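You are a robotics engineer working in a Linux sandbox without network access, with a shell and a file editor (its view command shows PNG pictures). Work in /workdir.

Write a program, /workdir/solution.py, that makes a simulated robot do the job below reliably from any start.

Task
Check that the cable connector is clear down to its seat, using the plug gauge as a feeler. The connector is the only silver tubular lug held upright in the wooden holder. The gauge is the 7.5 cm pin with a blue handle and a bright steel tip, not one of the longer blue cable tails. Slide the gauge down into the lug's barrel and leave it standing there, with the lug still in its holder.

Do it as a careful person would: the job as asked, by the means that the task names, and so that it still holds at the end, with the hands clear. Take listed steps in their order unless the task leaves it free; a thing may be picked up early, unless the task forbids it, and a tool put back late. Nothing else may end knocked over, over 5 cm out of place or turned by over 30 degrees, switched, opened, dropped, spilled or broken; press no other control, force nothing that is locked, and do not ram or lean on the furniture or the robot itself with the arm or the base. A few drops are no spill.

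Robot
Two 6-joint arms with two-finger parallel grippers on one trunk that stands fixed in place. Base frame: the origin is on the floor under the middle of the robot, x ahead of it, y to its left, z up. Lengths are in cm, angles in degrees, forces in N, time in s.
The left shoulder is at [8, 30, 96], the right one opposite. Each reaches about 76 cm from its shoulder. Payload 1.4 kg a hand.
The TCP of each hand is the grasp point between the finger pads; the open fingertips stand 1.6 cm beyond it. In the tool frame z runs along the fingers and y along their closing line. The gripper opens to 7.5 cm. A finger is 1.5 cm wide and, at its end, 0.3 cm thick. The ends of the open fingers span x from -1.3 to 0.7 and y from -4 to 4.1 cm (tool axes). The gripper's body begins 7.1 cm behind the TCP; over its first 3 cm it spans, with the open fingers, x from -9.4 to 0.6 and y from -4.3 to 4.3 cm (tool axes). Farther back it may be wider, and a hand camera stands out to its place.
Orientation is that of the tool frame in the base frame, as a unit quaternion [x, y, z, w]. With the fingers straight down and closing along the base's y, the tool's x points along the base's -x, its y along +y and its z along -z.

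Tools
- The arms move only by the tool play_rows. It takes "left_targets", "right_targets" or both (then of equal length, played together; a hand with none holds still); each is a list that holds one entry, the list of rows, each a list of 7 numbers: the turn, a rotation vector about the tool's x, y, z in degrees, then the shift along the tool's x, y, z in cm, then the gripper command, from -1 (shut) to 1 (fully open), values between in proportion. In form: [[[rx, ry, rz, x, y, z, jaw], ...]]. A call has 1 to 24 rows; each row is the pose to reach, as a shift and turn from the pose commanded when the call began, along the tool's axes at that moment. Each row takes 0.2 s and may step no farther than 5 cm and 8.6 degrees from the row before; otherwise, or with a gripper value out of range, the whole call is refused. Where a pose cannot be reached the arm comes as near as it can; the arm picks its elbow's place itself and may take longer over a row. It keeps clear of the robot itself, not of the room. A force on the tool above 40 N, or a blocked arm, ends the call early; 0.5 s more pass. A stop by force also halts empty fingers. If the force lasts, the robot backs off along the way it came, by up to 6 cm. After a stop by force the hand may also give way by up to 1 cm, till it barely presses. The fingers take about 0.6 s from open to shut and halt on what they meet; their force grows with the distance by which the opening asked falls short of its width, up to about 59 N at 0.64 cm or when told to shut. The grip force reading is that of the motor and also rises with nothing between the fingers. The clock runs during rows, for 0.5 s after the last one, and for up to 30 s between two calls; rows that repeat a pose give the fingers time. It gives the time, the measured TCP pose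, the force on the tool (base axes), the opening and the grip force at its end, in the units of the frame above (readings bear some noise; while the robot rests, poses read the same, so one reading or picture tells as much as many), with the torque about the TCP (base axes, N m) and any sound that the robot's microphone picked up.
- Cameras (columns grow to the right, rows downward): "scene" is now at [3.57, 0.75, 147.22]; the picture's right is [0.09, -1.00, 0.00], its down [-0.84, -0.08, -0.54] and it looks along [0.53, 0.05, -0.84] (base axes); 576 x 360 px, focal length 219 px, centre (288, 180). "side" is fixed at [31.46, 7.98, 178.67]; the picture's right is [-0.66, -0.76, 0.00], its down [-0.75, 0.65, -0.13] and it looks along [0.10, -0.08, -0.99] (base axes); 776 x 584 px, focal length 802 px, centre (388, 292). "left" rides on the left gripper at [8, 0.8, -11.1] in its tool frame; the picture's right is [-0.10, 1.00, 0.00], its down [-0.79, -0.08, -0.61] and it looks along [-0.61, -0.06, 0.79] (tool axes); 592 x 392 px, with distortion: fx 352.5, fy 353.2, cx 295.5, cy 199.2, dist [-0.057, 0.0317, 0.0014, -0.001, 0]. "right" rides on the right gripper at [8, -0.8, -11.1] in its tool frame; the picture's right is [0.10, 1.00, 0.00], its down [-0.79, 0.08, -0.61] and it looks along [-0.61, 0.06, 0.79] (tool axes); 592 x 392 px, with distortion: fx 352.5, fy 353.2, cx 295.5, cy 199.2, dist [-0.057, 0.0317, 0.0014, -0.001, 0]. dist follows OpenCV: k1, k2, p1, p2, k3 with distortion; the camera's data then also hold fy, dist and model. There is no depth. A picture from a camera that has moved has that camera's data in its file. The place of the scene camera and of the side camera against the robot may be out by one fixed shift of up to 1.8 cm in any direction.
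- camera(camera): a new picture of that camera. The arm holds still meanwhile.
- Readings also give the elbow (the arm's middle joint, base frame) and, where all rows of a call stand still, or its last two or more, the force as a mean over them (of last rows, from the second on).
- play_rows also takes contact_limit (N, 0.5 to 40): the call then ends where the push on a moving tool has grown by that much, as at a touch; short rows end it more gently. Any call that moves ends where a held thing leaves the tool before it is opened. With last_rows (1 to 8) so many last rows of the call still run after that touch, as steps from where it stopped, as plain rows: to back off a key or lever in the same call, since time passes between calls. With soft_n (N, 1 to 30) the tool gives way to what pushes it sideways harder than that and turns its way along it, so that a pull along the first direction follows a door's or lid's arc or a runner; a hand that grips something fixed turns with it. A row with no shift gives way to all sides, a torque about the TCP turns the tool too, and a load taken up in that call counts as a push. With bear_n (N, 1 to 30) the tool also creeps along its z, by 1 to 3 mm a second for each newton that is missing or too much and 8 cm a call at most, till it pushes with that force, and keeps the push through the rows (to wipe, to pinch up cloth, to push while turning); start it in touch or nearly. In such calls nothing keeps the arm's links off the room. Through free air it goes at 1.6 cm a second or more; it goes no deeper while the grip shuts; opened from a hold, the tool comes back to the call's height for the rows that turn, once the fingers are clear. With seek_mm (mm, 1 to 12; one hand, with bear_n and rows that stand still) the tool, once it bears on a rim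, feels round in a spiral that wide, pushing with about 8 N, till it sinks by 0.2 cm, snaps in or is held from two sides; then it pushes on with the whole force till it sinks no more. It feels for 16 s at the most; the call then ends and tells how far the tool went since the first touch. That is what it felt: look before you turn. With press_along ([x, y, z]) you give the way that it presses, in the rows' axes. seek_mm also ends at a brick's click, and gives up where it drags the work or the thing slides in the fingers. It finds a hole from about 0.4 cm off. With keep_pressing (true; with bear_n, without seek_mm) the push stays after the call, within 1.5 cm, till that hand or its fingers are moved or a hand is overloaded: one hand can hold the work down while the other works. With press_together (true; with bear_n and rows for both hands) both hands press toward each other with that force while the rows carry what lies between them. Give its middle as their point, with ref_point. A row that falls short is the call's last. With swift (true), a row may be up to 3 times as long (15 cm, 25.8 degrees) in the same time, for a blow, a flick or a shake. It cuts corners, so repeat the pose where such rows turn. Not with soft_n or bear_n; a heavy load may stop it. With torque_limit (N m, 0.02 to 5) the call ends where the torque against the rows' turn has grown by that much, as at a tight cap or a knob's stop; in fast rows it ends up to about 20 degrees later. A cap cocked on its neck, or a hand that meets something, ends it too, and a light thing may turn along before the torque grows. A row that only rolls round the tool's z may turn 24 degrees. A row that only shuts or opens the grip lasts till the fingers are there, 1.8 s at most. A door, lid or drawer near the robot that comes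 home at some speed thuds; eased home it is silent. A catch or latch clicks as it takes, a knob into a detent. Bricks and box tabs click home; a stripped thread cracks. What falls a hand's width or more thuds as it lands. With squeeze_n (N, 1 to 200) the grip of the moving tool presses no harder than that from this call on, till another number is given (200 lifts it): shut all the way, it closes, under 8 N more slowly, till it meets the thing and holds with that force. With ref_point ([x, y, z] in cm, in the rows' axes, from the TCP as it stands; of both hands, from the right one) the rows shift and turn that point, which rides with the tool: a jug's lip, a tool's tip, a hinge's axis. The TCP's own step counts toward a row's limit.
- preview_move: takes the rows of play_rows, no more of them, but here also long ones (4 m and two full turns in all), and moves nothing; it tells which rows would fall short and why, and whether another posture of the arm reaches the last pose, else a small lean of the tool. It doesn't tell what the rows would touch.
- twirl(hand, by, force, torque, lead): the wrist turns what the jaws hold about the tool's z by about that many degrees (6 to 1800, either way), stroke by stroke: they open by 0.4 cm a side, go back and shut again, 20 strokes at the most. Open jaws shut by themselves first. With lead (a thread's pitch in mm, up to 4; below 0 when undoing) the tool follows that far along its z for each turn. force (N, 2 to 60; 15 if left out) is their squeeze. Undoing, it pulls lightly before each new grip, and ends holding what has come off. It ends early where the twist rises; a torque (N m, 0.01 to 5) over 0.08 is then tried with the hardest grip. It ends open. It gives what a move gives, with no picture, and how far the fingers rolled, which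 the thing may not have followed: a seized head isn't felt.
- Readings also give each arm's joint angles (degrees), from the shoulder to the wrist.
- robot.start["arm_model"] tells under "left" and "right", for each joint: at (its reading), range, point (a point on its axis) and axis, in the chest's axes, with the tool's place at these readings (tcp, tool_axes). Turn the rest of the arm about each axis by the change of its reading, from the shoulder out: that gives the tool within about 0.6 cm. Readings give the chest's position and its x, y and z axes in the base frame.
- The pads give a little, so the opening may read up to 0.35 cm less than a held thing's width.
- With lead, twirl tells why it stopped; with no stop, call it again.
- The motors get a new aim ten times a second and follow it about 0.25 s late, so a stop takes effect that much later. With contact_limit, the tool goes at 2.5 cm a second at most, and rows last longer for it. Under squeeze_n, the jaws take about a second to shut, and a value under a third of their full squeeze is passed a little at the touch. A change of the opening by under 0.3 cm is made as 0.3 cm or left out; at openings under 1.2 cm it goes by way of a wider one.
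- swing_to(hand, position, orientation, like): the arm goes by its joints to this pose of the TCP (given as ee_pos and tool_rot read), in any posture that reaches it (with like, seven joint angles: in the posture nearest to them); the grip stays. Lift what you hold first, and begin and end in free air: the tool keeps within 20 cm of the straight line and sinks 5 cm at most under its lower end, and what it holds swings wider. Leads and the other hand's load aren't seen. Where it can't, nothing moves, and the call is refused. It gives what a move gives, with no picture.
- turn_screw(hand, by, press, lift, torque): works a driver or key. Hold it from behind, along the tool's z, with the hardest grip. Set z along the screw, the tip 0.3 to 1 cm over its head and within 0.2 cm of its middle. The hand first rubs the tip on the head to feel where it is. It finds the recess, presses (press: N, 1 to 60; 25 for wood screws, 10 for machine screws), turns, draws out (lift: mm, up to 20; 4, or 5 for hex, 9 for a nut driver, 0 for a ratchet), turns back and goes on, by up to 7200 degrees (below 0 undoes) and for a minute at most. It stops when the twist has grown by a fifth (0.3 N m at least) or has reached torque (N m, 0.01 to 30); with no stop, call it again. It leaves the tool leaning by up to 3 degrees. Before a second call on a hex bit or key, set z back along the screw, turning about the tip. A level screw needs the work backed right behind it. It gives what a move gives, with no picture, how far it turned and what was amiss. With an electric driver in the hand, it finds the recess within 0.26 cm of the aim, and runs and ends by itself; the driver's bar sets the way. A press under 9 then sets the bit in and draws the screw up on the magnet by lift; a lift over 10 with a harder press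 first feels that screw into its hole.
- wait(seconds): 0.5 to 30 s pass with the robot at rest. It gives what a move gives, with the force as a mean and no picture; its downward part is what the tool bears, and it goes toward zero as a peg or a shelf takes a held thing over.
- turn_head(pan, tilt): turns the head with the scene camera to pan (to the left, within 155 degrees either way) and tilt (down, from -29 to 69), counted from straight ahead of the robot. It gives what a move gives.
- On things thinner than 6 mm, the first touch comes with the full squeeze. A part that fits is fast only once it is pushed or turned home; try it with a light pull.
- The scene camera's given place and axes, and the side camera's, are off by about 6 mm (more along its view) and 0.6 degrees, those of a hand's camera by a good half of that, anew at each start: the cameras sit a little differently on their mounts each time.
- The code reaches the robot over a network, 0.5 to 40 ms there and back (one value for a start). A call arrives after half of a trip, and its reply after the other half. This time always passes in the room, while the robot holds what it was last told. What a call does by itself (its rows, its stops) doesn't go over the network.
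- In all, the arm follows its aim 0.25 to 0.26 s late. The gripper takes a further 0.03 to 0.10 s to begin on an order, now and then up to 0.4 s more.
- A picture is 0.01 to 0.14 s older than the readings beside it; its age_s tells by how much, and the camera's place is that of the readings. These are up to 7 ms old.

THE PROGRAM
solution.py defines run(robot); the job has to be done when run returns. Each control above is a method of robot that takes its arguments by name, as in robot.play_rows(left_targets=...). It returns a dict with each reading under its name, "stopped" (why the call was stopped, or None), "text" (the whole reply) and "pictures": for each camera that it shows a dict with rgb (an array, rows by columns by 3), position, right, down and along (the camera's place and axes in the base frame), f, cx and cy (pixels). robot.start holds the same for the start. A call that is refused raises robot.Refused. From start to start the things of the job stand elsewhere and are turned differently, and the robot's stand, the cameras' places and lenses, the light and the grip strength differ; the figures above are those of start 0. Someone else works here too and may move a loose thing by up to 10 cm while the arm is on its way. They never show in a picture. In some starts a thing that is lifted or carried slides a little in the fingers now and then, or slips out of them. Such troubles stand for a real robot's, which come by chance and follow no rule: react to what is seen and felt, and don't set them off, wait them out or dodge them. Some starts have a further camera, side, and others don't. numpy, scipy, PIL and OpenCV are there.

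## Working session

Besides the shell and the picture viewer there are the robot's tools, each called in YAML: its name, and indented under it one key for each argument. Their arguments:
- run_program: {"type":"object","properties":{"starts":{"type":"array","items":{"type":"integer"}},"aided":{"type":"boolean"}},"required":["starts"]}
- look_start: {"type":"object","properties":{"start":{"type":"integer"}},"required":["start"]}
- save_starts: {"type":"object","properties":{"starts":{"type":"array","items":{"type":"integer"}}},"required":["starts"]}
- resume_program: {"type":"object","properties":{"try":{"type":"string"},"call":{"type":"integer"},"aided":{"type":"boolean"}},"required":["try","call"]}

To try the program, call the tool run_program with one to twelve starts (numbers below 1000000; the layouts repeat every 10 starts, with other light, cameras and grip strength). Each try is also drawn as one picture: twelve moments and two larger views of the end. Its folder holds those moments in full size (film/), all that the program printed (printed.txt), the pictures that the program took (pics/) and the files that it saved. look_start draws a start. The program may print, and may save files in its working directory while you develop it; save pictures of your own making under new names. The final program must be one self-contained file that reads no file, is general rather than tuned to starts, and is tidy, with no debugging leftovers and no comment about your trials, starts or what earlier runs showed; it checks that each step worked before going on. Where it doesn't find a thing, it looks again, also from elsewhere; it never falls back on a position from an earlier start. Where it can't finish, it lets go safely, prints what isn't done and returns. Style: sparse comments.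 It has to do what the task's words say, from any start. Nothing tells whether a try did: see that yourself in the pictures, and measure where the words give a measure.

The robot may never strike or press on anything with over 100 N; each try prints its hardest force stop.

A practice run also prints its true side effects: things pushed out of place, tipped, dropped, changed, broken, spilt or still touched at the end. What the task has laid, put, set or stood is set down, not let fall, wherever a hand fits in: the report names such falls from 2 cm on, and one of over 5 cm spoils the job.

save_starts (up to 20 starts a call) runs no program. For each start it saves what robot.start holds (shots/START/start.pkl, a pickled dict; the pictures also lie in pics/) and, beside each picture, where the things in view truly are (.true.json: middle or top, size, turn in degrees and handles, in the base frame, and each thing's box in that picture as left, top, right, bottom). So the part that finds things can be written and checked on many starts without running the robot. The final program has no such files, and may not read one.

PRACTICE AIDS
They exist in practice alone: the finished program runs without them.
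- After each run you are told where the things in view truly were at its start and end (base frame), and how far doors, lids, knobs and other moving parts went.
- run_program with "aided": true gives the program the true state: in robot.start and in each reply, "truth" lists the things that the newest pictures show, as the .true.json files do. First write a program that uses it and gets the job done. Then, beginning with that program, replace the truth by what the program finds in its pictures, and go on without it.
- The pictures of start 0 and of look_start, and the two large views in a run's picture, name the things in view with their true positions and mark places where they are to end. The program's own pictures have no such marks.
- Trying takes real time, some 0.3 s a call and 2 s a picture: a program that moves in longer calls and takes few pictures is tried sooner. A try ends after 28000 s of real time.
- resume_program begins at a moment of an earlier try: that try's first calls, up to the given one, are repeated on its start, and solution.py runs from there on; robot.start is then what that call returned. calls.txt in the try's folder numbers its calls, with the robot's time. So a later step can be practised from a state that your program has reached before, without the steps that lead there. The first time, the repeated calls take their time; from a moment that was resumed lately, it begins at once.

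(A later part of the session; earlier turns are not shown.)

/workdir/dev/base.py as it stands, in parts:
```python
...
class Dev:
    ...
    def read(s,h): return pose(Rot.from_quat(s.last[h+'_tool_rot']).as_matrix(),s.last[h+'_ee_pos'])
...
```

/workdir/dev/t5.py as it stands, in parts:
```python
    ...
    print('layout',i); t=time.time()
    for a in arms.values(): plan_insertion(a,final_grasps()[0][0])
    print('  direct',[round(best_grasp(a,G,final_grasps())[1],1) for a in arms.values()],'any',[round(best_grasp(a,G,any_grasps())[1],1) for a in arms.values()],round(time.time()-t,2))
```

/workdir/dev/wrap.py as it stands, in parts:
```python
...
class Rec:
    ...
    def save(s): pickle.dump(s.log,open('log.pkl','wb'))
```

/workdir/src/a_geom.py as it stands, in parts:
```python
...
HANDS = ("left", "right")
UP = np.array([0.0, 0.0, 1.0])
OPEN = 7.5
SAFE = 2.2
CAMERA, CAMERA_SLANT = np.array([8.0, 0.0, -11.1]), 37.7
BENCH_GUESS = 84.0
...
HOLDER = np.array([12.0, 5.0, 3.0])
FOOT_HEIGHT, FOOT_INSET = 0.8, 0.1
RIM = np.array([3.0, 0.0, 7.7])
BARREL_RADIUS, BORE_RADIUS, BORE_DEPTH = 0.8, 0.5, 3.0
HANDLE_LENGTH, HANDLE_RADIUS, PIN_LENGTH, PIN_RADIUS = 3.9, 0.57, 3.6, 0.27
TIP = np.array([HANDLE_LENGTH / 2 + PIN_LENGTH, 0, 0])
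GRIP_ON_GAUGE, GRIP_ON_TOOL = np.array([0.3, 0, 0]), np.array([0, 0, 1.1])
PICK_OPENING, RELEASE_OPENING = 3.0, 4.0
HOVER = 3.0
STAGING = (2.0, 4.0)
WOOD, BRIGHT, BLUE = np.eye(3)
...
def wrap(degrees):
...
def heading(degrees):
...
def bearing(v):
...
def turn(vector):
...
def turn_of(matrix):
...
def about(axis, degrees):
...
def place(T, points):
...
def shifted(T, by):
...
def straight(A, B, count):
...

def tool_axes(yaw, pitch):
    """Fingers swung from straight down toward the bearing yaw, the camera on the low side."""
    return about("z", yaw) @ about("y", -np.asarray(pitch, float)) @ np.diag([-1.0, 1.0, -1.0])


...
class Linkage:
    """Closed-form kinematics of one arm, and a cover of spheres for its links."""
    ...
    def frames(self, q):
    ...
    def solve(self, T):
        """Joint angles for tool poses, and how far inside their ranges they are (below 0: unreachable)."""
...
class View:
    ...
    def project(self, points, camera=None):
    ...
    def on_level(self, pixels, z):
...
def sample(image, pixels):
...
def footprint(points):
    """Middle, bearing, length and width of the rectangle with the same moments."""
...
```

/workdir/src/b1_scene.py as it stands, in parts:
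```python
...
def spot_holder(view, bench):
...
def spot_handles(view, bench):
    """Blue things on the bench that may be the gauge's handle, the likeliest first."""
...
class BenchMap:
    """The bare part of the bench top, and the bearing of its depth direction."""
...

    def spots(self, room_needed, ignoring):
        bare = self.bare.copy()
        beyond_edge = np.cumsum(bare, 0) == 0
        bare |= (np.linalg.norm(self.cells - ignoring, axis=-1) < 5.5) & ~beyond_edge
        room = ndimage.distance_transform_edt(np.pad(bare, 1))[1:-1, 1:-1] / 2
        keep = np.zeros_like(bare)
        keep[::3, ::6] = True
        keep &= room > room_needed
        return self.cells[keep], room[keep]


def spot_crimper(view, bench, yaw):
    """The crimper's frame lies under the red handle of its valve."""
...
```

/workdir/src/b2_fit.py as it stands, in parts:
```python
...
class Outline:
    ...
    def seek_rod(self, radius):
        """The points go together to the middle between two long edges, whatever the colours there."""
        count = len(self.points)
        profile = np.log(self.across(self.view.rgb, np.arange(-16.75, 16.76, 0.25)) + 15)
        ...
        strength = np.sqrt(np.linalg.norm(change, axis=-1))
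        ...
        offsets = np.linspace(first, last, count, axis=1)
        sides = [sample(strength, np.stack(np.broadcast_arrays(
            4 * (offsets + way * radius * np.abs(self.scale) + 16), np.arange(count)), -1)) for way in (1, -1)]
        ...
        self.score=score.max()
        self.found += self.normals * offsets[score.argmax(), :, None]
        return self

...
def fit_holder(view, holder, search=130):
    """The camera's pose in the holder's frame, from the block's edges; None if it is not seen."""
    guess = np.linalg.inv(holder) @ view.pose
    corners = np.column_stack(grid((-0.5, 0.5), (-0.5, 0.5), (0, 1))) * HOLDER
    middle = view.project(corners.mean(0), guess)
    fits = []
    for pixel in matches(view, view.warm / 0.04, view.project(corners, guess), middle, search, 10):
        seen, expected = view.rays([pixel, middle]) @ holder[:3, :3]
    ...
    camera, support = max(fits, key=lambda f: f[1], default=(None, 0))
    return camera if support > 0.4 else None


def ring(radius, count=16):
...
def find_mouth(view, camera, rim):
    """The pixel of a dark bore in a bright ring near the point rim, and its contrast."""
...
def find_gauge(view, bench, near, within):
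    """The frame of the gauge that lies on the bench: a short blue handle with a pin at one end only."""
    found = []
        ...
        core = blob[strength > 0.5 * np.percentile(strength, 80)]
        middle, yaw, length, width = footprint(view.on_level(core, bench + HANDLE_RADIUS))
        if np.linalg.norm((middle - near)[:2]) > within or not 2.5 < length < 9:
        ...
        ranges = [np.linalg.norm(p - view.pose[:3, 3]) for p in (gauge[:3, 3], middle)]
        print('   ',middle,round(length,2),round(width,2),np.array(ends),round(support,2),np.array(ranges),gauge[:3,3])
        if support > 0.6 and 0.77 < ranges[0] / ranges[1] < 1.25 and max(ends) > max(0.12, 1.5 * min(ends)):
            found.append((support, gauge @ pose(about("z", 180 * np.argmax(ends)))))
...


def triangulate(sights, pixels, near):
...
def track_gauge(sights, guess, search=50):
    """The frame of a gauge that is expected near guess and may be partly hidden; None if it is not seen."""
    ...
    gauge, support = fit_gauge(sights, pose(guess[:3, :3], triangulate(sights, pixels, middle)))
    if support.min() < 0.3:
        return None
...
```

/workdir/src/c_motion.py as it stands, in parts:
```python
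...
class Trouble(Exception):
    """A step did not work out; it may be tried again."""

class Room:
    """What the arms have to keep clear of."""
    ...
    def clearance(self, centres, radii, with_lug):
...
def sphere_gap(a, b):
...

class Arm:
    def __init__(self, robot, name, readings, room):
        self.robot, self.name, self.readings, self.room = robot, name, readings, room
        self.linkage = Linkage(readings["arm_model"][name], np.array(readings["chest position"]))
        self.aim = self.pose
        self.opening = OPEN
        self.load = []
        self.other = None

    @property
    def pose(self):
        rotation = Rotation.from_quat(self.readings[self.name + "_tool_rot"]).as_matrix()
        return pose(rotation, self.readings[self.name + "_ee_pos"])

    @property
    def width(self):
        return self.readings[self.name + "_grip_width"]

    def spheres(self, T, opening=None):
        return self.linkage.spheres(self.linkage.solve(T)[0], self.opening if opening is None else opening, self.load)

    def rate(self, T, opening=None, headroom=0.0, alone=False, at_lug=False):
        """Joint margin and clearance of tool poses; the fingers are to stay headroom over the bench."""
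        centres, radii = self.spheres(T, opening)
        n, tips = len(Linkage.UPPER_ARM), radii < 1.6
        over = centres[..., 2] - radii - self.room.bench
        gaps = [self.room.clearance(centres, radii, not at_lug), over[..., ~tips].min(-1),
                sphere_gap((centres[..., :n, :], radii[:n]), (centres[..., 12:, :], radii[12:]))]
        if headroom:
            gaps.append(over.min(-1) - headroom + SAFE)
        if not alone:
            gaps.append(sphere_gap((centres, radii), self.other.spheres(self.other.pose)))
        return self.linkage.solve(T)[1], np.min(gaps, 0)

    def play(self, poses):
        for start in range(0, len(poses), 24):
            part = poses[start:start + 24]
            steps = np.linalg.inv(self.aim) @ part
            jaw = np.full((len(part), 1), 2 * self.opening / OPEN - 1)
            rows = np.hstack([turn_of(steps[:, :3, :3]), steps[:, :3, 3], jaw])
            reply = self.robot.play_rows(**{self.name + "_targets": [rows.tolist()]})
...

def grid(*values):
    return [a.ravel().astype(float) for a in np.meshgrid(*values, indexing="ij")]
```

View /workdir/dev/m1.png

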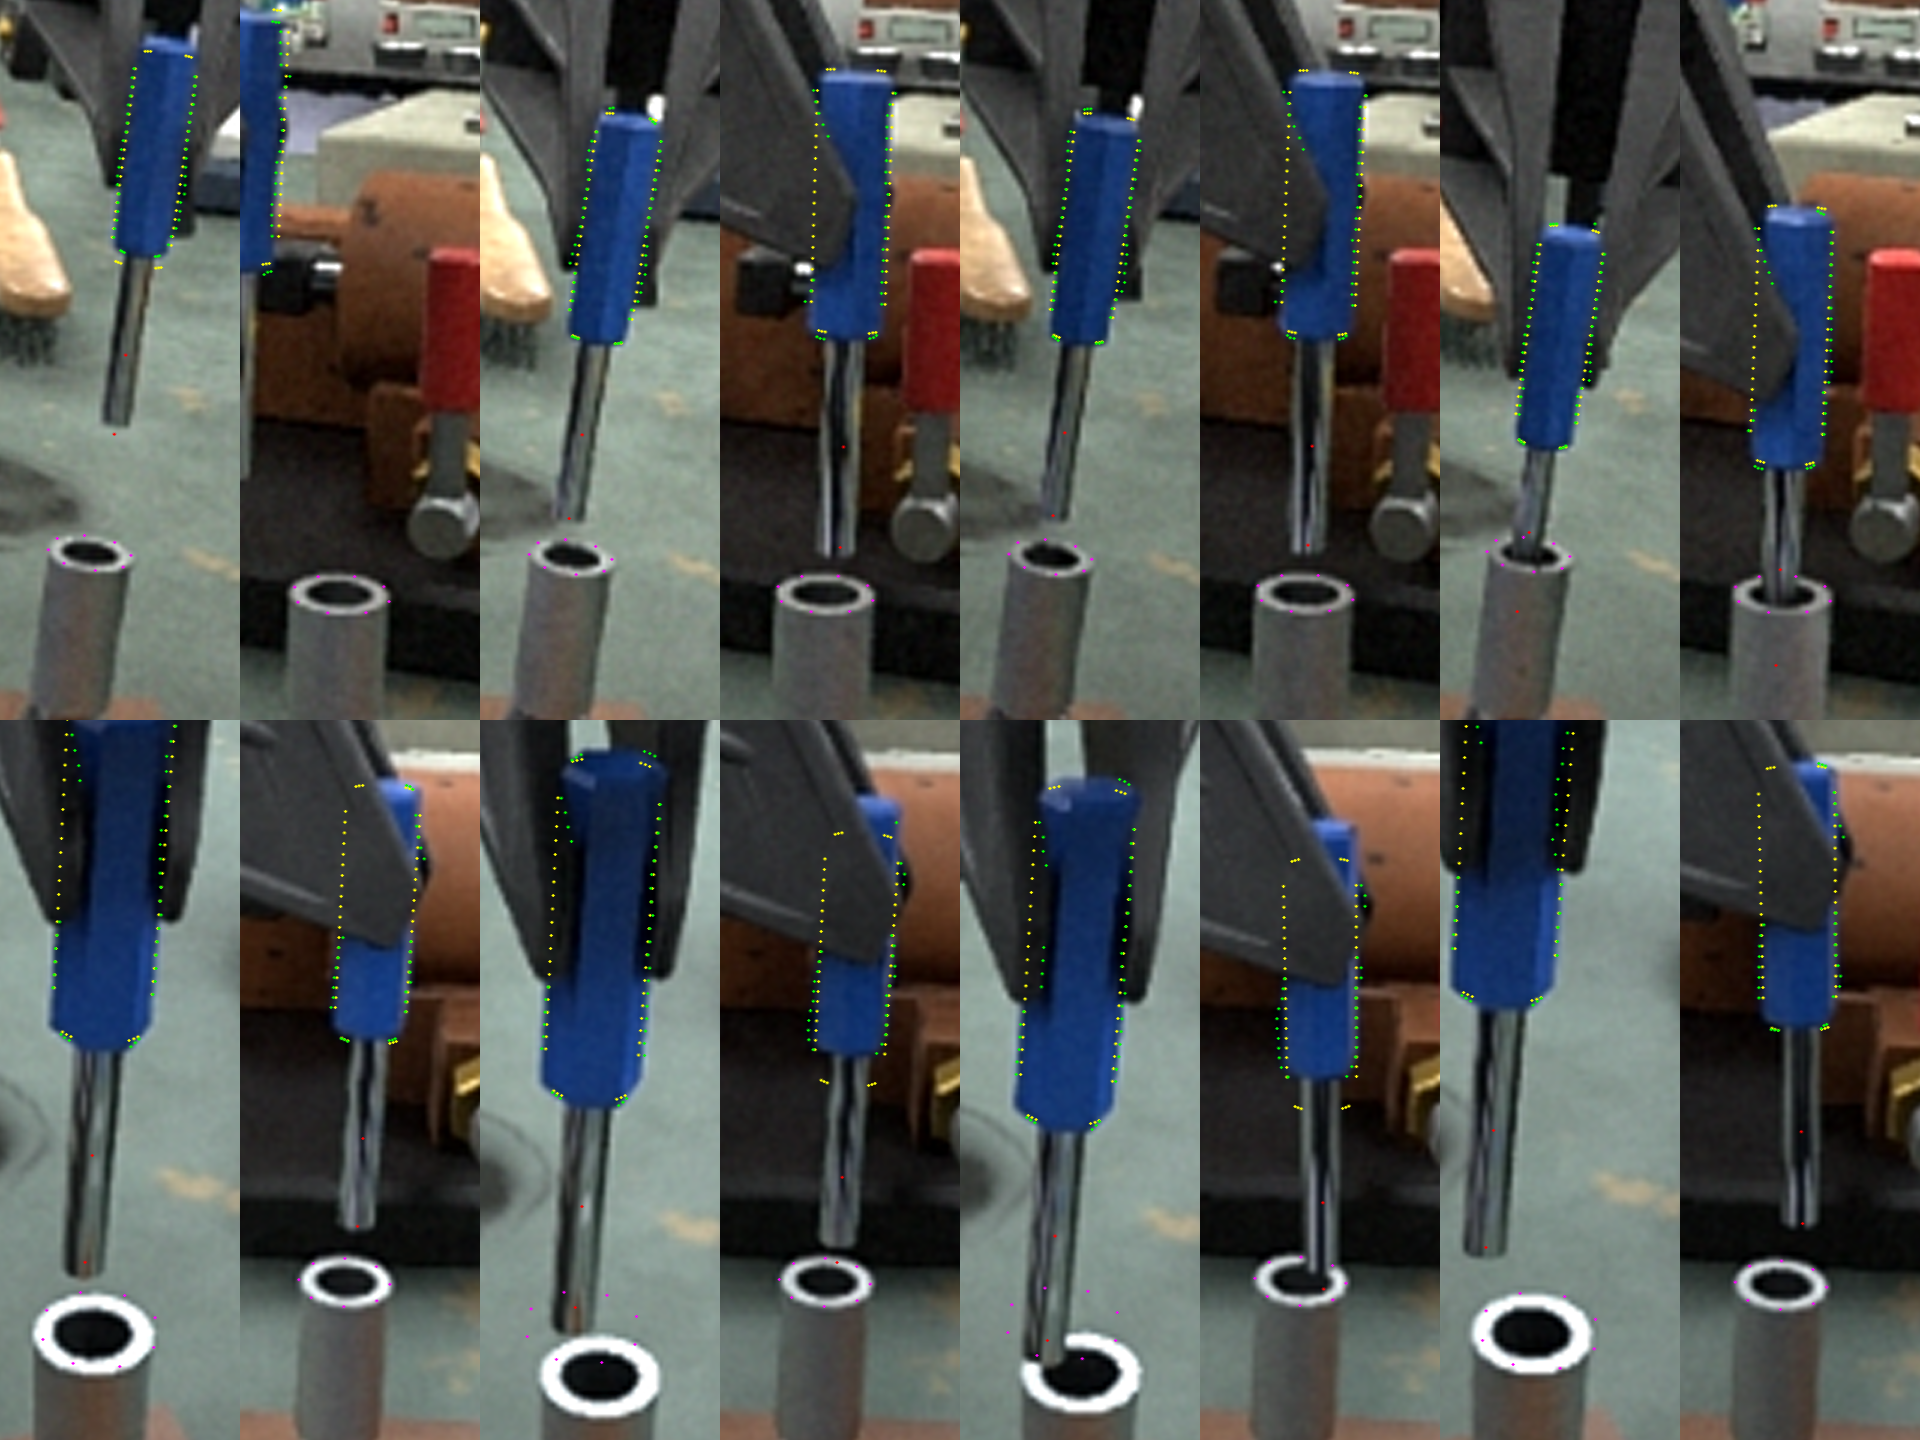

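```bash
cd /workdir && python - <<'E'
s=open('/workdir/src/b2_fit.py').read()
a=s.index("        sides = [sample(strength"); b=s.index("        self.found += self.normals * offsets")
s=s[:a]+'''        half = radius * np.abs(self.scale)
        left, right, *beside = (sample(strength, np.stack(np.broadcast_arrays(4 * (offsets + d + 16), np.arange(count)), -1))
                                for d in (-half, half, -half - 2, half + 2))
        score = (left + right + np.minimum(left, right) - 0.6 * sum(beside)).mean(1)
'''+s[b:]
s=s.replace("        print('   ',middle,round(length,2),round(width,2),np.array(ends),round(support,2),np.array(ranges),gauge[:3,3])\n",
"        note('    blob',middle,round(length,2),round(width,2),np.array(ends),round(support,2),np.array(ranges),gauge[:3,3])  #D\n")
s=s.replace("middle, yaw, length, width = footprint(view.on_level(core, bench + HANDLE_RADIUS))","middle, yaw, length, width = footprint(view.on_level(core, bench + HANDLE_RADIUS))")
s=s.replace("    if support.min() < 0.3:","    note('    track',support)  #D\n    if support.min() < 0.3:")
s=s.replace("    return camera if support > 0.4 else None","    note('    holder support',round(support,2))  #D\n    return camera if support > 0.4 else None")
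s=s.replace("""    corners = np.column_stack(grid((-0.5, 0.5), (-0.5, 0.5), (0, 1))) * HOLDER
    middle = view.project(corners.mean(0), guess)""","""    middle = view.project(CORNERS.mean(0), guess)""").replace("view.project(corners, guess)","view.project(CORNERS, guess)")
open('/workdir/src/b2_fit.py','w').write(s)

s=open('/workdir/src/a_geom.py').read()
s=s.replace("3.9, 0.57, 3.6, 0.27","3.9, 0.57, 3.6, 0.29")
s=s.replace("FOOT_HEIGHT,","CORNERS = HOLDER * [(x, y, z) for x in (-0.5, 0.5) for y in (-0.5, 0.5) for z in (0, 1)]\nFOOT_HEIGHT,",1)
s=s.replace("STAGING = (2.0, 4.0)","STAGING = (2.0, 5.0)")
s=s.replace("SAFE = 2.2\n","SAFE, HEADROOM = 2.2, 5.2\n")
s=s.replace("def tool_axes","""def grid(*values):
    return [a.ravel().astype(float) for a in np.meshgrid(*values, indexing="ij")]


def tool_axes""")
s+='''
NOTES=[]  #D
def note(*a): NOTES.append(' '.join(str(round(float(x),2)) if isinstance(x,(float,np.floating)) else str(x) for x in a))  #D
'''
open('/workdir/src/a_geom.py','w').write(s)
E
python - <<'E'
s=open('/workdir/src/c_motion.py').read()
a=s.index("class Arm:")
s=s[:a]+'''class Arm:
    def __init__(self, robot, name, readings, room):
        self.robot, self.name, self.readings, self.room = robot, name, readings, room
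        self.linkage = Linkage(readings["arm_model"][name], np.array(readings["chest position"]))
        self.aim = self.pose
        self.opening = OPEN
        self.grasp = None  # the tool in the frame of the gauge, while it is held
        self.other = None

    @property
    def pose(self):
        rotation = Rotation.from_quat(self.readings[self.name + "_tool_rot"]).as_matrix()
        return pose(rotation, self.readings[self.name + "_ee_pos"])

    @property
    def holding(self):
        return self.grasp is not None and 0.75 < self.readings[self.name + "_grip_width"] < 1.4

    def spheres(self, T, opening=None, loaded=True):
        load = []
        if loaded and self.grasp is not None:
            load = [(*place(np.linalg.inv(self.grasp), (s, 0, 0)), 0.7) for s in (-1.4, 2, 3.5, 5)]
        return self.linkage.spheres(self.linkage.solve(T)[0], self.opening if opening is None else opening, load)

    def rate(self, T, opening=None, headroom=0.0, alone=False, at_lug=False):
        """Joint margin and clearance of tool poses; the fingers are to stay headroom over the bench."""
        centres, radii = self.spheres(T, opening, not at_lug)
        n, tips = len(Linkage.UPPER_ARM), radii < 1.6
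        over = centres[..., 2] - radii - self.room.bench
        gaps = [self.room.clearance(centres, radii, not at_lug), over[..., ~tips].min(-1),
                sphere_gap((centres[..., :n, :], radii[:n]), (centres[..., 12:, :], radii[12:]))]
        if headroom:
            gaps.append(over.min(-1) - headroom + SAFE)
        if not alone:
            gaps.append(sphere_gap((centres, radii), self.other.spheres(self.other.pose)))
        return self.linkage.solve(T)[1], np.min(gaps, 0)

    def play(self, poses):
        for start in range(0, len(poses), 24):
            part = poses[start:start + 24]
            steps = np.linalg.inv(self.aim) @ part
            jaw = np.full((len(part), 1), 2 * self.opening / OPEN - 1)
            rows = np.hstack([turn_of(steps[:, :3, :3]), steps[:, :3, 3], jaw])
            reply = self.robot.play_rows(**{self.name + "_targets": [rows.tolist()]})
            self.readings.update(reply)
            self.aim = self.pose if reply["stopped"] else part[-1]
            if reply["stopped"]:
                raise Trouble(f"the {self.name} arm was stopped: {reply['stopped']}")
            if self.grasp is not None and not self.holding:
                raise Trouble("the gauge has left the fingers")

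    @staticmethod
    def rows_between(A, B, pace):
        distance = np.linalg.norm(B[:3, 3] - A[:3, 3])
        angle = np.linalg.norm(turn_of(B[:3, :3] @ A[:3, :3].T))
        return straight(A, B, int(max(distance / pace, angle / min(7.5, 3 * pace)) + 1))

    def line(self, T, pace=1.0):
        self.play(self.rows_between(self.aim, T, pace))

    def grip(self, opening):
        self.opening = opening
        self.play(np.array([self.aim] * 3))

    def draw_back(self, by):
        self.line(pose(self.aim[:3, :3], self.pose[:3, 3] + by))

    def settle(self, goal, within, tries, focus=(0, 0, 0)):
        """Moves the aim by what the measured pose lacks at the tool's point focus: the joints sag and stick."""
        for _ in range(tries):
            now = self.pose
            off, twist = place(goal, focus) - place(now, focus), turn_of(goal[:3, :3] @ now[:3, :3].T)
            off[2] *= abs(off[2]) > 0.3
            twist *= np.linalg.norm(twist) > 1.3
            if np.linalg.norm(off) < within and not twist.any():
                return
            if np.linalg.norm(self.aim[:3, 3] - now[:3, 3]) > 2.5:
                raise Trouble(f"the {self.name} hand is held up")
            pivot = place(self.aim, focus)
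            self.line(pose(turn(twist), pivot + off) @ shifted(self.aim, -pivot))
            note('      settle',place(self.pose,focus)-place(goal,focus),turn_of(goal[:3,:3]@self.pose[:3,:3].T))  #D

    def sink(self, onto, farthest, focus=(0, 0, 0)):
        """Lowers the point focus along the plumb line through onto, till it stalls; tells whether it did."""
        heights = [self.pose[2, 3]]
        while heights[0] - heights[-1] < farthest:
            lead = heights[-1] - self.aim[2, 3]
            if len(heights) > 3 and (lead > 1.8 or (lead > 0.85 and heights[-4] - heights[-1] < 0.3)):
                return True
            drift = np.clip(0.6 * (onto - place(self.pose, focus)), -0.15, 0.15)
            free = len(heights) < 3 or heights[-3] - heights[-1] > 0.15 or lead < 0.3
            self.line(shifted(self.aim, (*drift[:2] * free, -0.33)))
            heights.append(self.pose[2, 3])
            note('      sink',place(self.pose,focus)-onto,self.aim[:3,3]-self.pose[:3,3],self.readings[self.name+'_force'])  #D
        return False

    def route(self, goal, widening):
        """Straight moves through free air; from a tight start or goal the clearance has to grow by widening."""
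        rng = np.random.default_rng(0)
        ends = np.array([self.aim, goal])
        margins, gaps = self.rate(ends, headroom=HEADROOM)
        qa, qb = self.linkage.solve(ends)[0]
        s = rng.uniform(0, 1, (400, 1))
        spread = rng.uniform(0, 1, (400, 1)) * [14, 16, 16, 20, 20, 25]
        vias = self.linkage.frames((1 - s) * qa + s * qb + rng.normal(size=(400, 6)) * spread)[3]
        backed = [shifted(T, d * np.array(way)) for T in ends for d in (3, 7)
                  for way in (UP, -T[:3, 2], (-1, 0, 0), UP - T[:3, 2], UP - (1, 0, 0))]
        nodes = np.concatenate([backed, vias])

        def spare(poses):
            margin, gap = self.rate(poses, headroom=HEADROOM)
            away = np.linalg.norm(poses[:, None, :3, 3] - ends[:, :3, 3], axis=-1)
            return (margin - np.minimum(1.5, (margins + widening * away).min(1)) + 0.5,
                    gap - np.minimum(SAFE, (gaps + widening * away).min(1)) + 0.3)

        margin, gap = spare(nodes)
        nodes = np.concatenate([ends, nodes[(margin > 1.5) & (gap > 0.6)][:80]])
        q, p = self.linkage.solve(nodes)[0], nodes[:, :3, 3]
        cost = np.linalg.norm(p[:, None] - p, axis=-1) + np.abs(q[:, None] - q).max(-1) / 4 + 3
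        if self.grasp is not None:
            stray = np.maximum(p[:, 2] - p[:2, 2].max(), 0) + np.maximum(p[:2, 0].min() - p[:, 0], 0)
            cost += 3 * (stray[:, None] + stray)
        checked = {}

        def free(i, j):
            if (i, j) not in checked:
                path = self.rows_between(nodes[i], nodes[j], 1.2)
                joints = np.vstack([q[i], self.linkage.solve(path)[0]])
                checked[i, j] = np.min(spare(path)) > 0 and np.abs(np.diff(joints, axis=0)).max() < 15
            return checked[i, j]

        for _ in range(300):
            total, before = dijkstra(cost, indices=0, return_predecessors=True)
            if np.isinf(total[1]):
                break
            chain = [1]
            while chain[0] != 0:
                chain.insert(0, before[chain[0]])
            blocked = [(i, j) for i, j in zip(chain, chain[1:]) if not free(i, j)]
            if not blocked:
                return list(nodes[chain])
            for i, j in blocked:
                cost[i, j] = cost[j, i] = 0
        note('    no route',self.name,widening,margins,gaps)  #D
        return None

    def travel(self, goal, opening=None):
        wanted = self.opening if opening is None else opening
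        self.opening = max(self.opening, wanted)
        chain = self.route(goal, 0.35) or self.route(goal, 0.12) or self.route(goal, 0.03)
        self.opening = wanted
        if not chain:
            raise Trouble(f"there is no free way for the {self.name} arm")
        pace = 3.0 if self.grasp is None else 2.0
        self.play(np.concatenate([self.rows_between(a, b, pace) for a, b in zip(chain, chain[1:])]))

    def park_pose(self):
        side = 1 if self.name == "left" else -1
        return pose(tool_axes(20 * side, 35), (30, 40 * side, self.room.bench + 18))

    def park(self):
        if self.grasp is None and np.linalg.norm(self.aim - self.park_pose()) > 0.5:
            self.travel(self.park_pose())

    def look(self):
        return View(self.robot.camera(camera=self.name)["pictures"][self.name])
'''
open('/workdir/src/c_motion.py','w').write(s)
E
cat > src/d_plan.py <<'E'


# ---------------------------------------------------------------- planning

def comfort(margin, gap):
    """One figure for how well a pose suits an arm; below 1 it is tight."""
    return np.minimum(np.minimum(margin / 3, gap / 1.8), 3)


def looking_at(target, azimuth, dip, distance, off_axis):
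    """Tool poses from which the hand camera sees target along the given bearing and dip."""
    R = tool_axes(azimuth, 90 - CAMERA_SLANT + off_axis - dip)
    sight = (about("z", azimuth) @ about("y", dip))[..., 0]
    return pose(R, target - sight * distance[..., None] - R @ CAMERA)


def framing(tools, points):
    """By how many degrees the points keep inside the hand camera's picture and clear of the open fingers."""
    local = place(np.linalg.inv(tools @ pose(about("y", -CAMERA_SLANT), CAMERA)), points)
    down, aside = np.degrees(np.arctan2([local[..., 0], np.abs(local[..., 1])], local[..., 2]))
    return np.min([29 - down, down + 19, 39 - aside, np.maximum(down - 9, 14.5 - aside)], axis=(0, -1))


def plan_looks(arm, points, dip_wanted):
    """Up to two poses, with their merit, from which the hand camera shows the points."""
    target = points.mean(0)
    outward = bearing(target - arm.linkage.base)
    azimuth, dip, distance, off_axis = grid(outward + np.arange(-45, 46, 15), (28, 36, 45, 55), (25, 28, 32), (13, 17))
    tools = looking_at(target, azimuth, dip, distance, off_axis)
    ease = comfort(*arm.rate(tools, OPEN, headroom=7, alone=True))
    merit = (1.5 * np.minimum(ease, 2.2) + np.minimum(framing(tools, points), 5) / 3
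             - np.abs(dip - dip_wanted) / 12 - distance / 8 - np.abs(azimuth - outward) / 60)
    looks = []
    while len(looks) < 2 and np.any(ease > 1):
        k = np.argmax(merit - 100 * (ease <= 1))
        looks.append((merit[k], tools[k]))
        ease[np.abs(azimuth - azimuth[k]) < 25] = 0
    return looks


def grasps(flips, pitches, rolls):
    """Tool poses in the gauge's frame, and how awkward they are."""
    flip, pitch, roll = grid(flips, pitches, rolls)
    R = about("x", roll) @ tool_axes(180 - flip, pitch)
    return pose(R, GRIP_ON_GAUGE - R @ GRIP_ON_TOOL), np.abs(roll) / 8 + np.abs(pitch - pitches[0]) / 14


# For the insertion the tip points to the camera's side and a little ahead: a nearly level hand then holds it upright.
FINAL_GRASPS = grasps([0], (-16, -13, -19), (0, -4, 4, -8, 8))
ANY_GRASPS = grasps((0, 180), (10, -20, -10, 0, 20, 30, 40, 48), (0, -5, 5, -10, 10, -15, 15))


def at_bench(arm, tools):
    """Comfort of tool poses that take or leave the gauge, with the way down to them."""
    poses = np.array([shifted(tools, height * UP) for height in (0, HOVER + 1)])
    return comfort(*arm.rate(poses, PICK_OPENING, alone=True)).min(0)


def best_grasp(arm, gauge, options):
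    tools, awkward = options
    ease = at_bench(arm, gauge @ tools)
    k = np.argmax(np.where(ease < 1, ease - 10, ease - awkward))
    return tools[k], ease[k]


def plan_set_down(arm, inserter, spots, rooms):
    """A pose for the lying gauge, with the arm's grasp there, from which the inserter can take it well."""
    index, yaw = grid(np.arange(len(spots)), np.arange(0, 360, 15))
    index, axes = index.astype(int), about("z", yaw)
    gauges = pose(axes, spots[index] + HANDLE_RADIUS * UP - axes[..., 0] * PIN_LENGTH / 2)
    tools, awkward = (a[[0, 3, 4]] for a in FINAL_GRASPS)
    reachable = inserter.linkage.solve(gauges[:, None] @ tools)[1].max(1) > 3
    gauges, index = gauges[reachable], index[reachable]
    if not len(gauges):
        return None
    rolls = np.array([0, -10, 10, -20, 20])
    leaving = pose(about("x", rolls)) @ arm.grasp
    taking = (at_bench(inserter, gauges[:, None] @ tools) - awkward / 3).max(1)
    giving = at_bench(arm, gauges[:, None] @ leaving) - np.abs(rolls) / 30
    ease = np.minimum(taking, giving.max(1))
    way = np.linalg.norm(spots[index] - arm.pose[:3, 3], axis=-1)
    k = np.argmax(ease + taking / 3 + np.minimum(rooms[index], 8) / 3 - way / 40 - 10 * (ease <= 0.7))
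    note('   set down',gauges[k,:3,3],bearing(gauges[k,:3,0]),taking[k],giving[k],rooms[index[k]],len(gauges))  #D
    return (gauges[k], leaving[giving[k].argmax()]) if ease[k] > 0.7 else None


def upright(rim, facing, height, short=0.0):
    """The gauge's frame with its tip height over the rim, or short of that; the hand points along facing."""
    R = about("z", facing + 180) @ about("y", 90)
    return pose(R, rim + np.multiply.outer(height + TIP[0], UP) + np.asarray(short)[..., None] * R[..., 2])


def plan_insertion(arm, grasp):
    """Merit, the best bearing for the hand at the lug, and two poses from which the other hand watches."""
    holder, watcher = arm.room.holder, arm.other
    rim = place(holder, RIM)
    facings = np.arange(-130, 131, 10.0)
    tools = upright(rim, facings[:, None], *np.transpose([STAGING, (1.2, 0), (-BORE_DEPTH, 0)])) @ grasp
    ease = comfort(*arm.rate(tools, 2.0, alone=True, at_lug=True)).min(1)
    azimuth, dip, distance, off_axis = grid(np.arange(-120, 121, 10), (20, 26, 32), (26, 29, 32), (1, 4))
    posts = looking_at(rim, azimuth, dip, distance, off_axis)
    margin, gap = watcher.rate(posts, OPEN, headroom=HEADROOM, alone=True)
    framed = framing(posts, place(holder, [*CORNERS, RIM + 9 * UP]))
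    usable = (comfort(margin, gap) > 1) & (framed > 0)
    azimuth, dip, distance, posts, margin, gap, framed = (
        a[usable] for a in (azimuth, dip, distance, posts, margin, gap, framed))
    centres, radii = watcher.spheres(posts, OPEN)
    apart = np.abs(azimuth[:, None] - azimuth)
    best = (-np.inf, None, None)
    for k in np.flatnonzero((ease > 0.7) & usable.any()):
        between = sphere_gap((centres[:, None], radii), arm.spheres(tools[k], RELEASE_OPENING)).min(1)
        fit = comfort(margin, np.minimum(gap, between))
        hidden = np.abs(wrap(azimuth - facings[k])) < 70
        merit = (np.minimum(fit, 2.2) + np.minimum(framed, 6) / 4 - (distance - 26) / 12 - np.abs(dip - 26) / 25
                 - 20 * ((fit < 1) | hidden))
        pairs = (merit[:, None] + merit) / 2 + np.minimum(apart, 70) / 30 - 10 * (apart < 35)
        i, j = np.unravel_index(pairs.argmax(), pairs.shape)
        score = 3 * ease[k] + pairs[i, j]
        if pairs[i, j] > 0 and score > best[0]:
            best = (score, facings[k], posts[[i, j]])
            said=(facings[k],ease[k],azimuth[[i,j]],dip[[i,j]],distance[[i,j]],fit[[i,j]],framed[[i,j]])  #D
    note('   insertion',arm.name,best[0],*(said if best[1] is not None else ()))  #D
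    return best
E
cat > src/e_job.py <<'E'


# ---------------------------------------------------------------- the job

class Watch:
    """The free hand's camera, looking at the lug from two sides. What it finds is in the holder's frame."""

    def __init__(self, arm, posts):
        self.arm, self.posts, self.rim = arm, list(posts), RIM

    def sight(self):
        arm, post = self.arm, self.posts[0]
        if np.linalg.norm(post - arm.aim) > 0.1:
            arm.travel(post, OPEN)
        view = arm.look()
        camera = fit_holder(view, arm.room.holder, 75)
        if camera is None:
            raise Trouble("the holder is not where it was")
        off = holder_seen(arm, view, camera, arm.room.holder) - arm.room.holder[:3, 3]
        note('    watch off',off)  #D
        if np.linalg.norm(off) > 3.2:
            raise Trouble("the holder has been moved")
        return view, camera

    def sights(self):
        first = self.sight()
        self.posts.reverse()
        return [first, self.sight()]

    def gauge(self, guess, with_rim=False):
        sights = self.sights()
        if with_rim:
            pixels, contrasts = zip(*(find_mouth(*sight, self.rim) for sight in sights))
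            rim = triangulate(sights, pixels, self.rim)
            note('   rim',rim,np.array(contrasts))  #D
            if max(contrasts) < 0.3:
                raise Trouble("the lug's mouth is not seen")
            if min(contrasts) > 0.3 and np.all(np.abs(rim - RIM) < (0.7, 0.7, 0.3)):
                self.rim = rim
        gauge = track_gauge(sights, guess)
        if gauge is None:
            raise Trouble("the gauge is not seen at the lug")
        note('   tip',place(gauge,TIP)-self.rim,'lean',np.degrees(gauge[:2,0]),'tool',self.arm.other.pose[:3,3])  #D
        return gauge

    def seated(self, gauge):
        """Whether the pin passes through the mouth and reaches down to the seat."""
        depth = (self.rim - place(gauge, TIP))[2]
        miss = np.linalg.norm(np.cross(self.rim - gauge[:3, 3], gauge[:3, 0]))
        return depth > BORE_DEPTH - 0.4 and miss < BARREL_RADIUS and gauge[2, 0] < -0.94


def holder_seen(arm, view, camera, holder):
    """The holder's place as the arm reckons it; the fingers' reading is truer than the camera's direction."""
    tcp = arm.pose[:3, 3]
    return tcp - holder[:3, :3] @ place(camera @ np.linalg.inv(view.pose), tcp)


class Job:
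    def __init__(self, robot):
        self.robot, self.room = robot, Room()
        readings = dict(robot.start)
        self.arms = left, right = [Arm(robot, name, readings, self.room) for name in HANDS]
        left.other, right.other = right, left
        self.bench_map, self.handles, self.scene_shift = None, [], np.zeros(3)
        self.haven = self.watch = None

    @property
    def carrier(self):
        return next((arm for arm in self.arms if arm.grasp is not None), None)

    def clear_view(self):
        for arm in self.arms:
            arm.line(pose(tool_axes(0, 10), arm.pose[:3, 3] + [-5, 0, 6]), 2)
            arm.line(arm.park_pose(), 3)

    def overview(self):
        """Finds the things roughly with the head camera."""
        for arm in self.arms:
            arm.park()
        for pan, tilt in ((0, 55), (22, 50), (-22, 50), (0, 42)):
            self.robot.turn_head(pan=pan, tilt=tilt)
            view = View(self.robot.camera(camera="scene")["pictures"]["scene"])
            view.pose = shifted(view.pose, self.scene_shift)
            holder, self.handles = spot_holder(view, self.room.bench), spot_handles(view, self.room.bench)
            note('  overview',None if holder is None else (holder[:3,3],bearing(holder[:3,0])),*self.handles)  #D
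            if holder is not None:
                self.room.holder = holder
                if self.carrier is None:
                    self.bench_map = BenchMap(view, self.room.bench)
                    self.room.crimper = spot_crimper(view, self.room.bench, self.bench_map.yaw)
                if self.carrier or self.handles:
                    return
        raise Trouble("the holder or the gauge is not in view")

    def close_looks(self, points, dip):
        """Pictures of the points from the free hands, the best place first and then one of the other hand's."""
        plans = [(merit - 100 * i, arm, tool) for arm in self.arms if arm.grasp is None
                 for i, (merit, tool) in enumerate(plan_looks(arm, points, dip))]
        for _, arm, tool in sorted(plans, key=lambda plan: -plan[0]):
            arm.other.park()
            if comfort(*arm.rate(tool, OPEN)) > 0.9:
                arm.travel(tool, OPEN)
                yield arm, arm.look()

    def survey_holder(self):
        """Finds at which end of the holder the lug stands, and what the head camera's places are out by."""
        rough, found = self.room.holder, []
        for arm, view in self.close_looks(place(rough, CORNERS), 42):
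            camera = fit_holder(view, rough)
            if camera is None:
                continue
            contrasts = [find_mouth(view, camera, RIM * (end, 1, 1))[1] for end in (1, -1)]
            found.append((*holder_seen(arm, view, camera, rough), *contrasts))
            note('   survey',arm.name,np.array(found[-1]))  #D
            *middle, here, there = np.mean(found, 0)
            if len(found) > 1 and abs(here - there) > 0.3:
                break
        if not found or abs(here - there) < 0.3:
            raise Trouble("no upright lug is seen on the holder")
        if abs(middle[2] - self.room.bench) > 1.6:
            self.room.bench = middle[2]
        self.room.holder = pose(rough[:3, :3] @ about("z", 180.0 * (there > here)), (*middle[:2], self.room.bench))
        shift = self.room.holder[:3, 3] - rough[:3, 3]
        if self.carrier is None and np.linalg.norm(shift) < 4.5:
            self.scene_shift = self.scene_shift + shift * (1, 1, 0)
            self.handles = [handle + shift for handle in self.handles]
            self.bench_map.cells += shift
            if self.room.crimper is not None:
                self.room.crimper = shifted(self.room.crimper, shift)

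    def locate_gauge(self):
        for rough in self.handles[:3]:
            for tried, (_, view) in enumerate(self.close_looks(rough + ring(4, 6), 55)):
                gauge = find_gauge(view, self.room.bench, rough, 12)
                if gauge is not None:
                    middle = np.r_[gauge[:2, 3], self.room.bench + HANDLE_RADIUS]
                    return pose(gauge[:3, :3], (middle + rough) / 2 if np.linalg.norm(middle - rough) < 3.5 else middle)
                if tried == 2:
                    break
        raise Trouble("the gauge is not found")

    def pick(self, arm, gauge, options):
        """Takes the gauge by its handle. If it lies so that the chosen grasp won't do, returns how it lies."""
        grasp, bench = best_grasp(arm, gauge, options)[0], self.room.bench
        arm.other.park()
        arm.travel(shifted(gauge @ grasp, HOVER * UP), PICK_OPENING)
        for _ in range(4):
            gauge = find_gauge(arm.look(), bench, gauge[:3, 3], 7)
            if gauge is None:
                raise Trouble("the gauge is not under the hand")
            note('   hover sees',gauge[:3,3],bearing(gauge[:3,0]),'tool',arm.pose[:3,3])  #D
            higher = np.clip(gauge[2, 3] - HANDLE_RADIUS - bench, -0.7, 1)
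            gauge[2, 3] = bench + HANDLE_RADIUS
            tool = gauge @ grasp
            off, twist = np.linalg.norm((tool - arm.pose)[:2, 3]), np.linalg.norm(turn_of(tool[:3, :3] @ arm.pose[:3, :3].T))
            if at_bench(arm, tool) < min(0.5, best_grasp(arm, gauge, options)[1] - 0.1) or twist > 25 or off > 4:
                return gauge
            if off < 0.5 and twist < 3.5:
                break
            arm.settle(shifted(tool, (higher + HOVER - 0.4) * UP), 0.3, 2)
        arm.settle(shifted(tool, (higher + 1.7) * UP), 0.2, 2)
        if not arm.sink(tool[:3, 3], 3.5):
            raise Trouble("the fingers did not come down on the bench")
        arm.line(shifted(arm.aim, 0.4 * UP))
        arm.grip(1.8)
        arm.grip(0)
        arm.grasp = grasp
        note('   width',arm.readings[arm.name+'_grip_width'],'z',arm.pose[2,3])  #D
        if not arm.holding:
            raise Trouble("the fingers missed the handle")
        arm.draw_back((HOVER + 1) * UP)
        self.haven = arm.aim
        arm.look()  #D
        return None

    def set_down(self, arm, inserter):
        plan = plan_set_down(arm, inserter, *self.bench_map.spots(3.5, self.haven[:3, 3], self.room.holder))
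        if plan is None:
            raise Trouble("there is no good place to lay the gauge down")
        gauge, grasp = plan
        arm.other.park()
        self.lay(arm, gauge @ grasp)
        return gauge

    def lay(self, arm, tool):
        arm.travel(shifted(tool, HOVER * UP))
        arm.settle(shifted(tool, 2 * UP), 0.5, 1)
        if not arm.sink(tool[:3, 3], 4):
            raise Trouble("the gauge did not come down on the bench")
        arm.line(shifted(arm.aim, 0.4 * UP))
        self.let_go(arm, PICK_OPENING, (HOVER + 1) * UP)

    @staticmethod
    def let_go(arm, opening, way):
        arm.grasp = None
        arm.grip(opening)
        arm.draw_back(way)

    def take_gauge(self):
        """Gets the gauge into the hand that is to insert it, laying it down another way round if need be."""
        merits = {arm: plan_insertion(arm, FINAL_GRASPS[0][0])[0] for arm in self.arms}
        able = sorted((arm for arm in self.arms if merits[arm] > max(merits.values()) - 1), key=merits.get, reverse=True)
        if not able:
            raise Trouble("there is no room for a hand at the lug")
        gauge = self.locate_gauge()
        for _ in range(7):
            direct = {arm: best_grasp(arm, gauge, FINAL_GRASPS)[1] for arm in able}
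            arm = max(direct, key=direct.get)
            note('  gauge',gauge[:3,3],bearing(gauge[:3,0]),{a.name:round(v,2) for a,v in direct.items()})  #D
            if direct[arm] > 0.9:
                gauge = self.pick(arm, gauge, FINAL_GRASPS)
                if gauge is None:
                    return
                continue
            ease = {arm: best_grasp(arm, gauge, ANY_GRASPS)[1] for arm in self.arms}
            arm = max(ease, key=ease.get)
            if ease[arm] < 0.3:
                raise Trouble("the gauge lies where no hand can take it")
            gauge = self.pick(arm, gauge, ANY_GRASPS)
            if gauge is None:
                gauge = self.set_down(arm, arm if arm in able else able[0])
        raise Trouble("the gauge could not be taken the right way round")

    def insert(self, arm):
        _, facing, posts = plan_insertion(arm, arm.grasp)
        if facing is None:
            raise Trouble("there is no room for the hand at the lug")
        holder, watch = self.room.holder, Watch(arm.other, posts)
        stance = upright(place(holder, RIM), facing, *STAGING) @ arm.grasp
        arm.other.park()
        arm.travel(stance)
        self.watch = watch
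        gauge = watch.gauge(np.linalg.inv(holder) @ arm.pose @ np.linalg.inv(arm.grasp), with_rim=True)
        for _ in range(14):
            before, off = arm.pose, place(gauge, TIP) - watch.rim
            focus = place(np.linalg.inv(arm.grasp), TIP)
            tip, wide = place(before, focus), np.linalg.norm(off[:2])
            lean = holder[:3, :3] @ np.degrees(np.cross(gauge[:3, 0], -UP))
            rim = tip - holder[:3, :3] @ off
            if watch.seated(gauge):
                self.let_go(arm, RELEASE_OPENING, -5.5 * heading(bearing(before[:3, 2])))
                if not watch.seated(watch.gauge(gauge)):
                    raise Trouble("the gauge did not stay in the barrel")
                return
            if off[2] < 0.25 and wide < 2:
                arm.settle(shifted(before, (1.6 - off[2]) * UP), 0.3, 2, focus)
            elif wide < 0.13 and off[2] < 1.4 and np.linalg.norm(lean) < 2.5:
                arm.sink(rim, off[2] + BORE_DEPTH + 0.8, focus)
            else:
                target = rim + UP * (1.4 if wide > 0.8 else 0.8)
                if wide > 2 and off[2] < 1.2:
                    target[:2] = (tip + (rim - tip) * (1 - 2 / wide))[:2]
                goal = pose(turn(lean), target) @ shifted(before, -tip)
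                if np.linalg.norm(turn_of(goal[:3, :3] @ stance[:3, :3].T)) > 20 or arm.linkage.solve(goal)[1] < 0:
                    raise BadGrasp("the gauge sits askew in the fingers")
                arm.settle(goal, 0.08, 4, focus)
            guess = np.linalg.inv(holder) @ arm.pose @ np.linalg.inv(before) @ holder @ gauge
            gauge = watch.gauge(guess, with_rim=place(guess, TIP)[2] > RIM[2] + 1)
        raise Trouble("the pin did not go down into the barrel")

    def recover(self, trouble):
        """Brings the hands to where they can begin again; tells whether the gauge stands in the lug anyway."""
        watch, arm = self.watch, self.carrier
        self.watch = None
        if arm is not None:
            tip = place(arm.pose @ np.linalg.inv(arm.grasp), TIP) - place(self.room.holder, RIM)
            at_lug = watch is not None and np.linalg.norm(tip[:2]) < 3.5
            back = -5.5 * heading(bearing(arm.pose[:3, 2]))
            if not arm.holding:
                self.let_go(arm, PICK_OPENING, back if at_lug else (tip[2] < -5) * (HOVER + 1) * UP)
            elif at_lug:
                arm.draw_back(max(2.5 - tip[2], 0.5) * UP)
                arm.draw_back(back)
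        for hand in self.arms:
            if hand.pose[2, 3] < self.room.bench + 3:
                hand.draw_back((HOVER + 1) * UP)
        if self.carrier is not None:
            arm.other.park()
            if isinstance(trouble, BadGrasp):
                self.set_down(arm, arm)
            else:
                arm.travel(self.haven)
        elif watch is not None:
            gauge = track_gauge(watch.sights(), upright(watch.rim, 0, -BORE_DEPTH), 25)
            return gauge is not None and watch.seated(gauge)
        return False

    def work(self):
        """Returns None once the job is done, or else the last trouble."""
        self.clear_view()
        trouble = None
        for _ in range(ATTEMPTS):
            try:
                if trouble is not None and self.recover(trouble):
                    return None
                self.overview()
                self.survey_holder()
                if self.carrier is None:
                    self.take_gauge()
                self.insert(self.carrier)
                return None
            except Trouble as error:
                trouble = error
                note('TROUBLE',error)  #D
        return trouble

    def finish(self, trouble):
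        if trouble is not None and self.carrier is not None:
            self.recover(trouble)
        if self.carrier is not None:
            self.lay(self.carrier, shifted(self.haven, -(HOVER + 1) * UP))
        for arm in sorted(self.arms, key=lambda arm: arm.opening < OPEN):
            arm.park()


def run(robot):
    job = Job(robot)
    trouble = job.work()
    if trouble is None:
        print("The gauge stands in the lug's barrel, down at the seat.")
    else:
        print(f"Not done: the gauge is not in the lug's barrel ({trouble}).")
    try:
        job.finish(trouble)
    except Trouble as error:
        print(f"Not done: the hands are not back at rest ({error}).")
E
python - <<'E'
s=open('/workdir/src/c_motion.py').read()
s=s.replace('''class Room:''','''class BadGrasp(Trouble):
    """The gauge has to be laid down and taken anew."""


class Room:''')
open('/workdir/src/c_motion.py','w').write(s)
s=open('/workdir/src/a_geom.py').read()
s=s.replace("HOVER = 3.0","ATTEMPTS = 7\nHOVER = 3.0")
open('/workdir/src/a_geom.py','w').write(s)
s=open('/workdir/src/b1_scene.py').read()
s=s.replace('''    def spots(self, room_needed, ignoring):
        bare = self.bare.copy()
        beyond_edge = np.cumsum(bare, 0) == 0
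        bare |= (np.linalg.norm(self.cells - ignoring, axis=-1) < 5.5) & ~beyond_edge
''','''    def spots(self, room_needed, vacated, holder):
        """Places with that much bare bench around them, and how much they have."""
        on_bench = np.cumsum(self.bare, 0) > 0
        bare = self.bare | (on_bench & (np.linalg.norm((self.cells - vacated)[..., :2], axis=-1) < 5))
        bare &= np.any(np.abs(place(np.linalg.inv(holder), self.cells)) > HOLDER / 2 + 1, axis=-1)
''')
open('/workdir/src/b1_scene.py','w').write(s)
E
cat > dev/e4.py <<'E'
_run=run
def run(robot):
    robot=Rec(robot)
    try: _run(robot)
    finally:
        robot.save(); open('notes.txt','w').write('\n'.join(NOTES)+'\n')
        print([n for n in NOTES if n.startswith('TROUBLE')])
E
cat > dev/build.sh <<'E'
cd /workdir
if [ "$1" = final ]; then cat src/*.py | grep -v '  #D$' | cat -s | python -c "
import sys,re
s=sys.stdin.read()
s=re.sub(r'\n+(?=(def |class |# -----))',r'\n\n\n',s)
s=re.sub(r'(# -----[^\n]*)\n\n\n',r'\1\n\n',s)
open('solution.py','w').write(s)"
else cat src/*.py dev/wrap.py dev/e4.py > solution.py; fi
python -c "import ast;ast.parse(open('solution.py').read())"
E
sed -i 's/final_grasps()/FINAL_GRASPS/g; s/any_grasps()/ANY_GRASPS/g' dev/t*.py; echo "note=print" >> dev/lib.py; python dev/t5.py | grep -v -e direct -e layout | cut -c1-150; sh dev/build.sh
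```

```text
   insertion left 10.375931640639305 -90.0 1.832151448077389 [10. 80.] [26. 26.] [29. 32.] [2.53 2.38] [1.85 3.92]
   insertion right 10.137008290956445 50.0 1.8321514480773813 [-80. -20.] [26. 26.] [29. 32.] [3.   2.26] [5.11 1.42]
   insertion left 10.359822110223982 -80.0 1.832151448077397 [20. 90.] [26. 20.] [29. 32.] [2.53 2.05] [3.5 3.7]
   insertion right 10.47034162428983 50.0 1.832151448077397 [-90. -20.] [26. 26.] [29. 32.] [2.5  2.26] [5.11 1.42]
   insertion left 9.971989506950752 -90.0 1.8321514480773813 [ 0. 70.] [20. 20.] [29. 32.] [2.39 2.1 ] [1.17 3.7 ]
   insertion right 10.507533739967489 60.0 1.8284604871963894 [-80. -10.] [26. 26.] [29. 32.] [3.   2.26] [5.11 1.8 ]
   insertion left 9.743375347838931 -60.0 1.832151448077389 [10. 70.] [26. 26.] [32. 29.] [2.26 2.48] [1.27 2.11]
   insertion right 8.81462648071471 50.0 1.832151448077397 [-70. -30.] [20. 20.] [32. 32.] [1.56 3.  ] [6.7  0.77]
   insertion left 9.695857128727443 -50.0 1.832151448077397 [20. 70.] [26. 26.] [32. 32.] [2.26 2.9 ] [2.75 3.92]
   insertion right 10.251680346356622 70.0 1.832151448077389 [-80. -10.] [20. 20.] [32. 32.] [2.6  2.46] [6.7 1.7]
   insertion left 8.669226172020146 -80.0 1.3069806254972607 [-10.  60.] [26. 26.] [32. 32.] [2.26 3.  ] [1.8  3.92]
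   insertion right 7.483493642222847 80.0 0.9089949372405154 [-80. -10.] [20. 20.] [32. 29.] [3.   2.83] [6.7  0.71]
   insertion left 9.928058444910732 -50.0 1.832151448077397 [20. 80.] [26. 26.] [32. 29.] [2.26 3.  ] [2.75 2.11]
   insertion right 10.537146888319395 80.0 1.832151448077389 [-90. -20.] [20. 26.] [32. 29.] [2.89 2.53] [6.7  2.02]
   insertion left 9.179984929185693 -80.0 1.4772335445524432 [-10.  60.] [26. 26.] [32. 32.] [2.26 3.  ] [1.8  3.92]
   insertion right 7.879503785319269 70.0 0.9969008932860907 [-80. -10.] [20. 26.] [32. 32.] [3.   2.97] [6.7 1.8]
   insertion left 10.046619583231495 -100.0 1.832151448077397 [ 0. 70.] [20. 20.] [26. 32.] [1.95 2.1 ] [1.78 3.7 ]
   insertion right 10.586279072838405 60.0 1.8284604871963805 [-90. -20.] [26. 20.] [29. 29.] [2.91 2.45] [5.11 2.39]
   insertion left 10.24473863976053 -80.0 1.832151448077389 [-10.  60.] [26. 26.] [32. 32.] [2.26 2.43] [1.8  3.92]
   insertion right 9.231473791900601 50.0 1.8321514480773733 [-60. -20.] [20. 26.] [29. 32.] [3.   2.26] [4.16 1.42]
```

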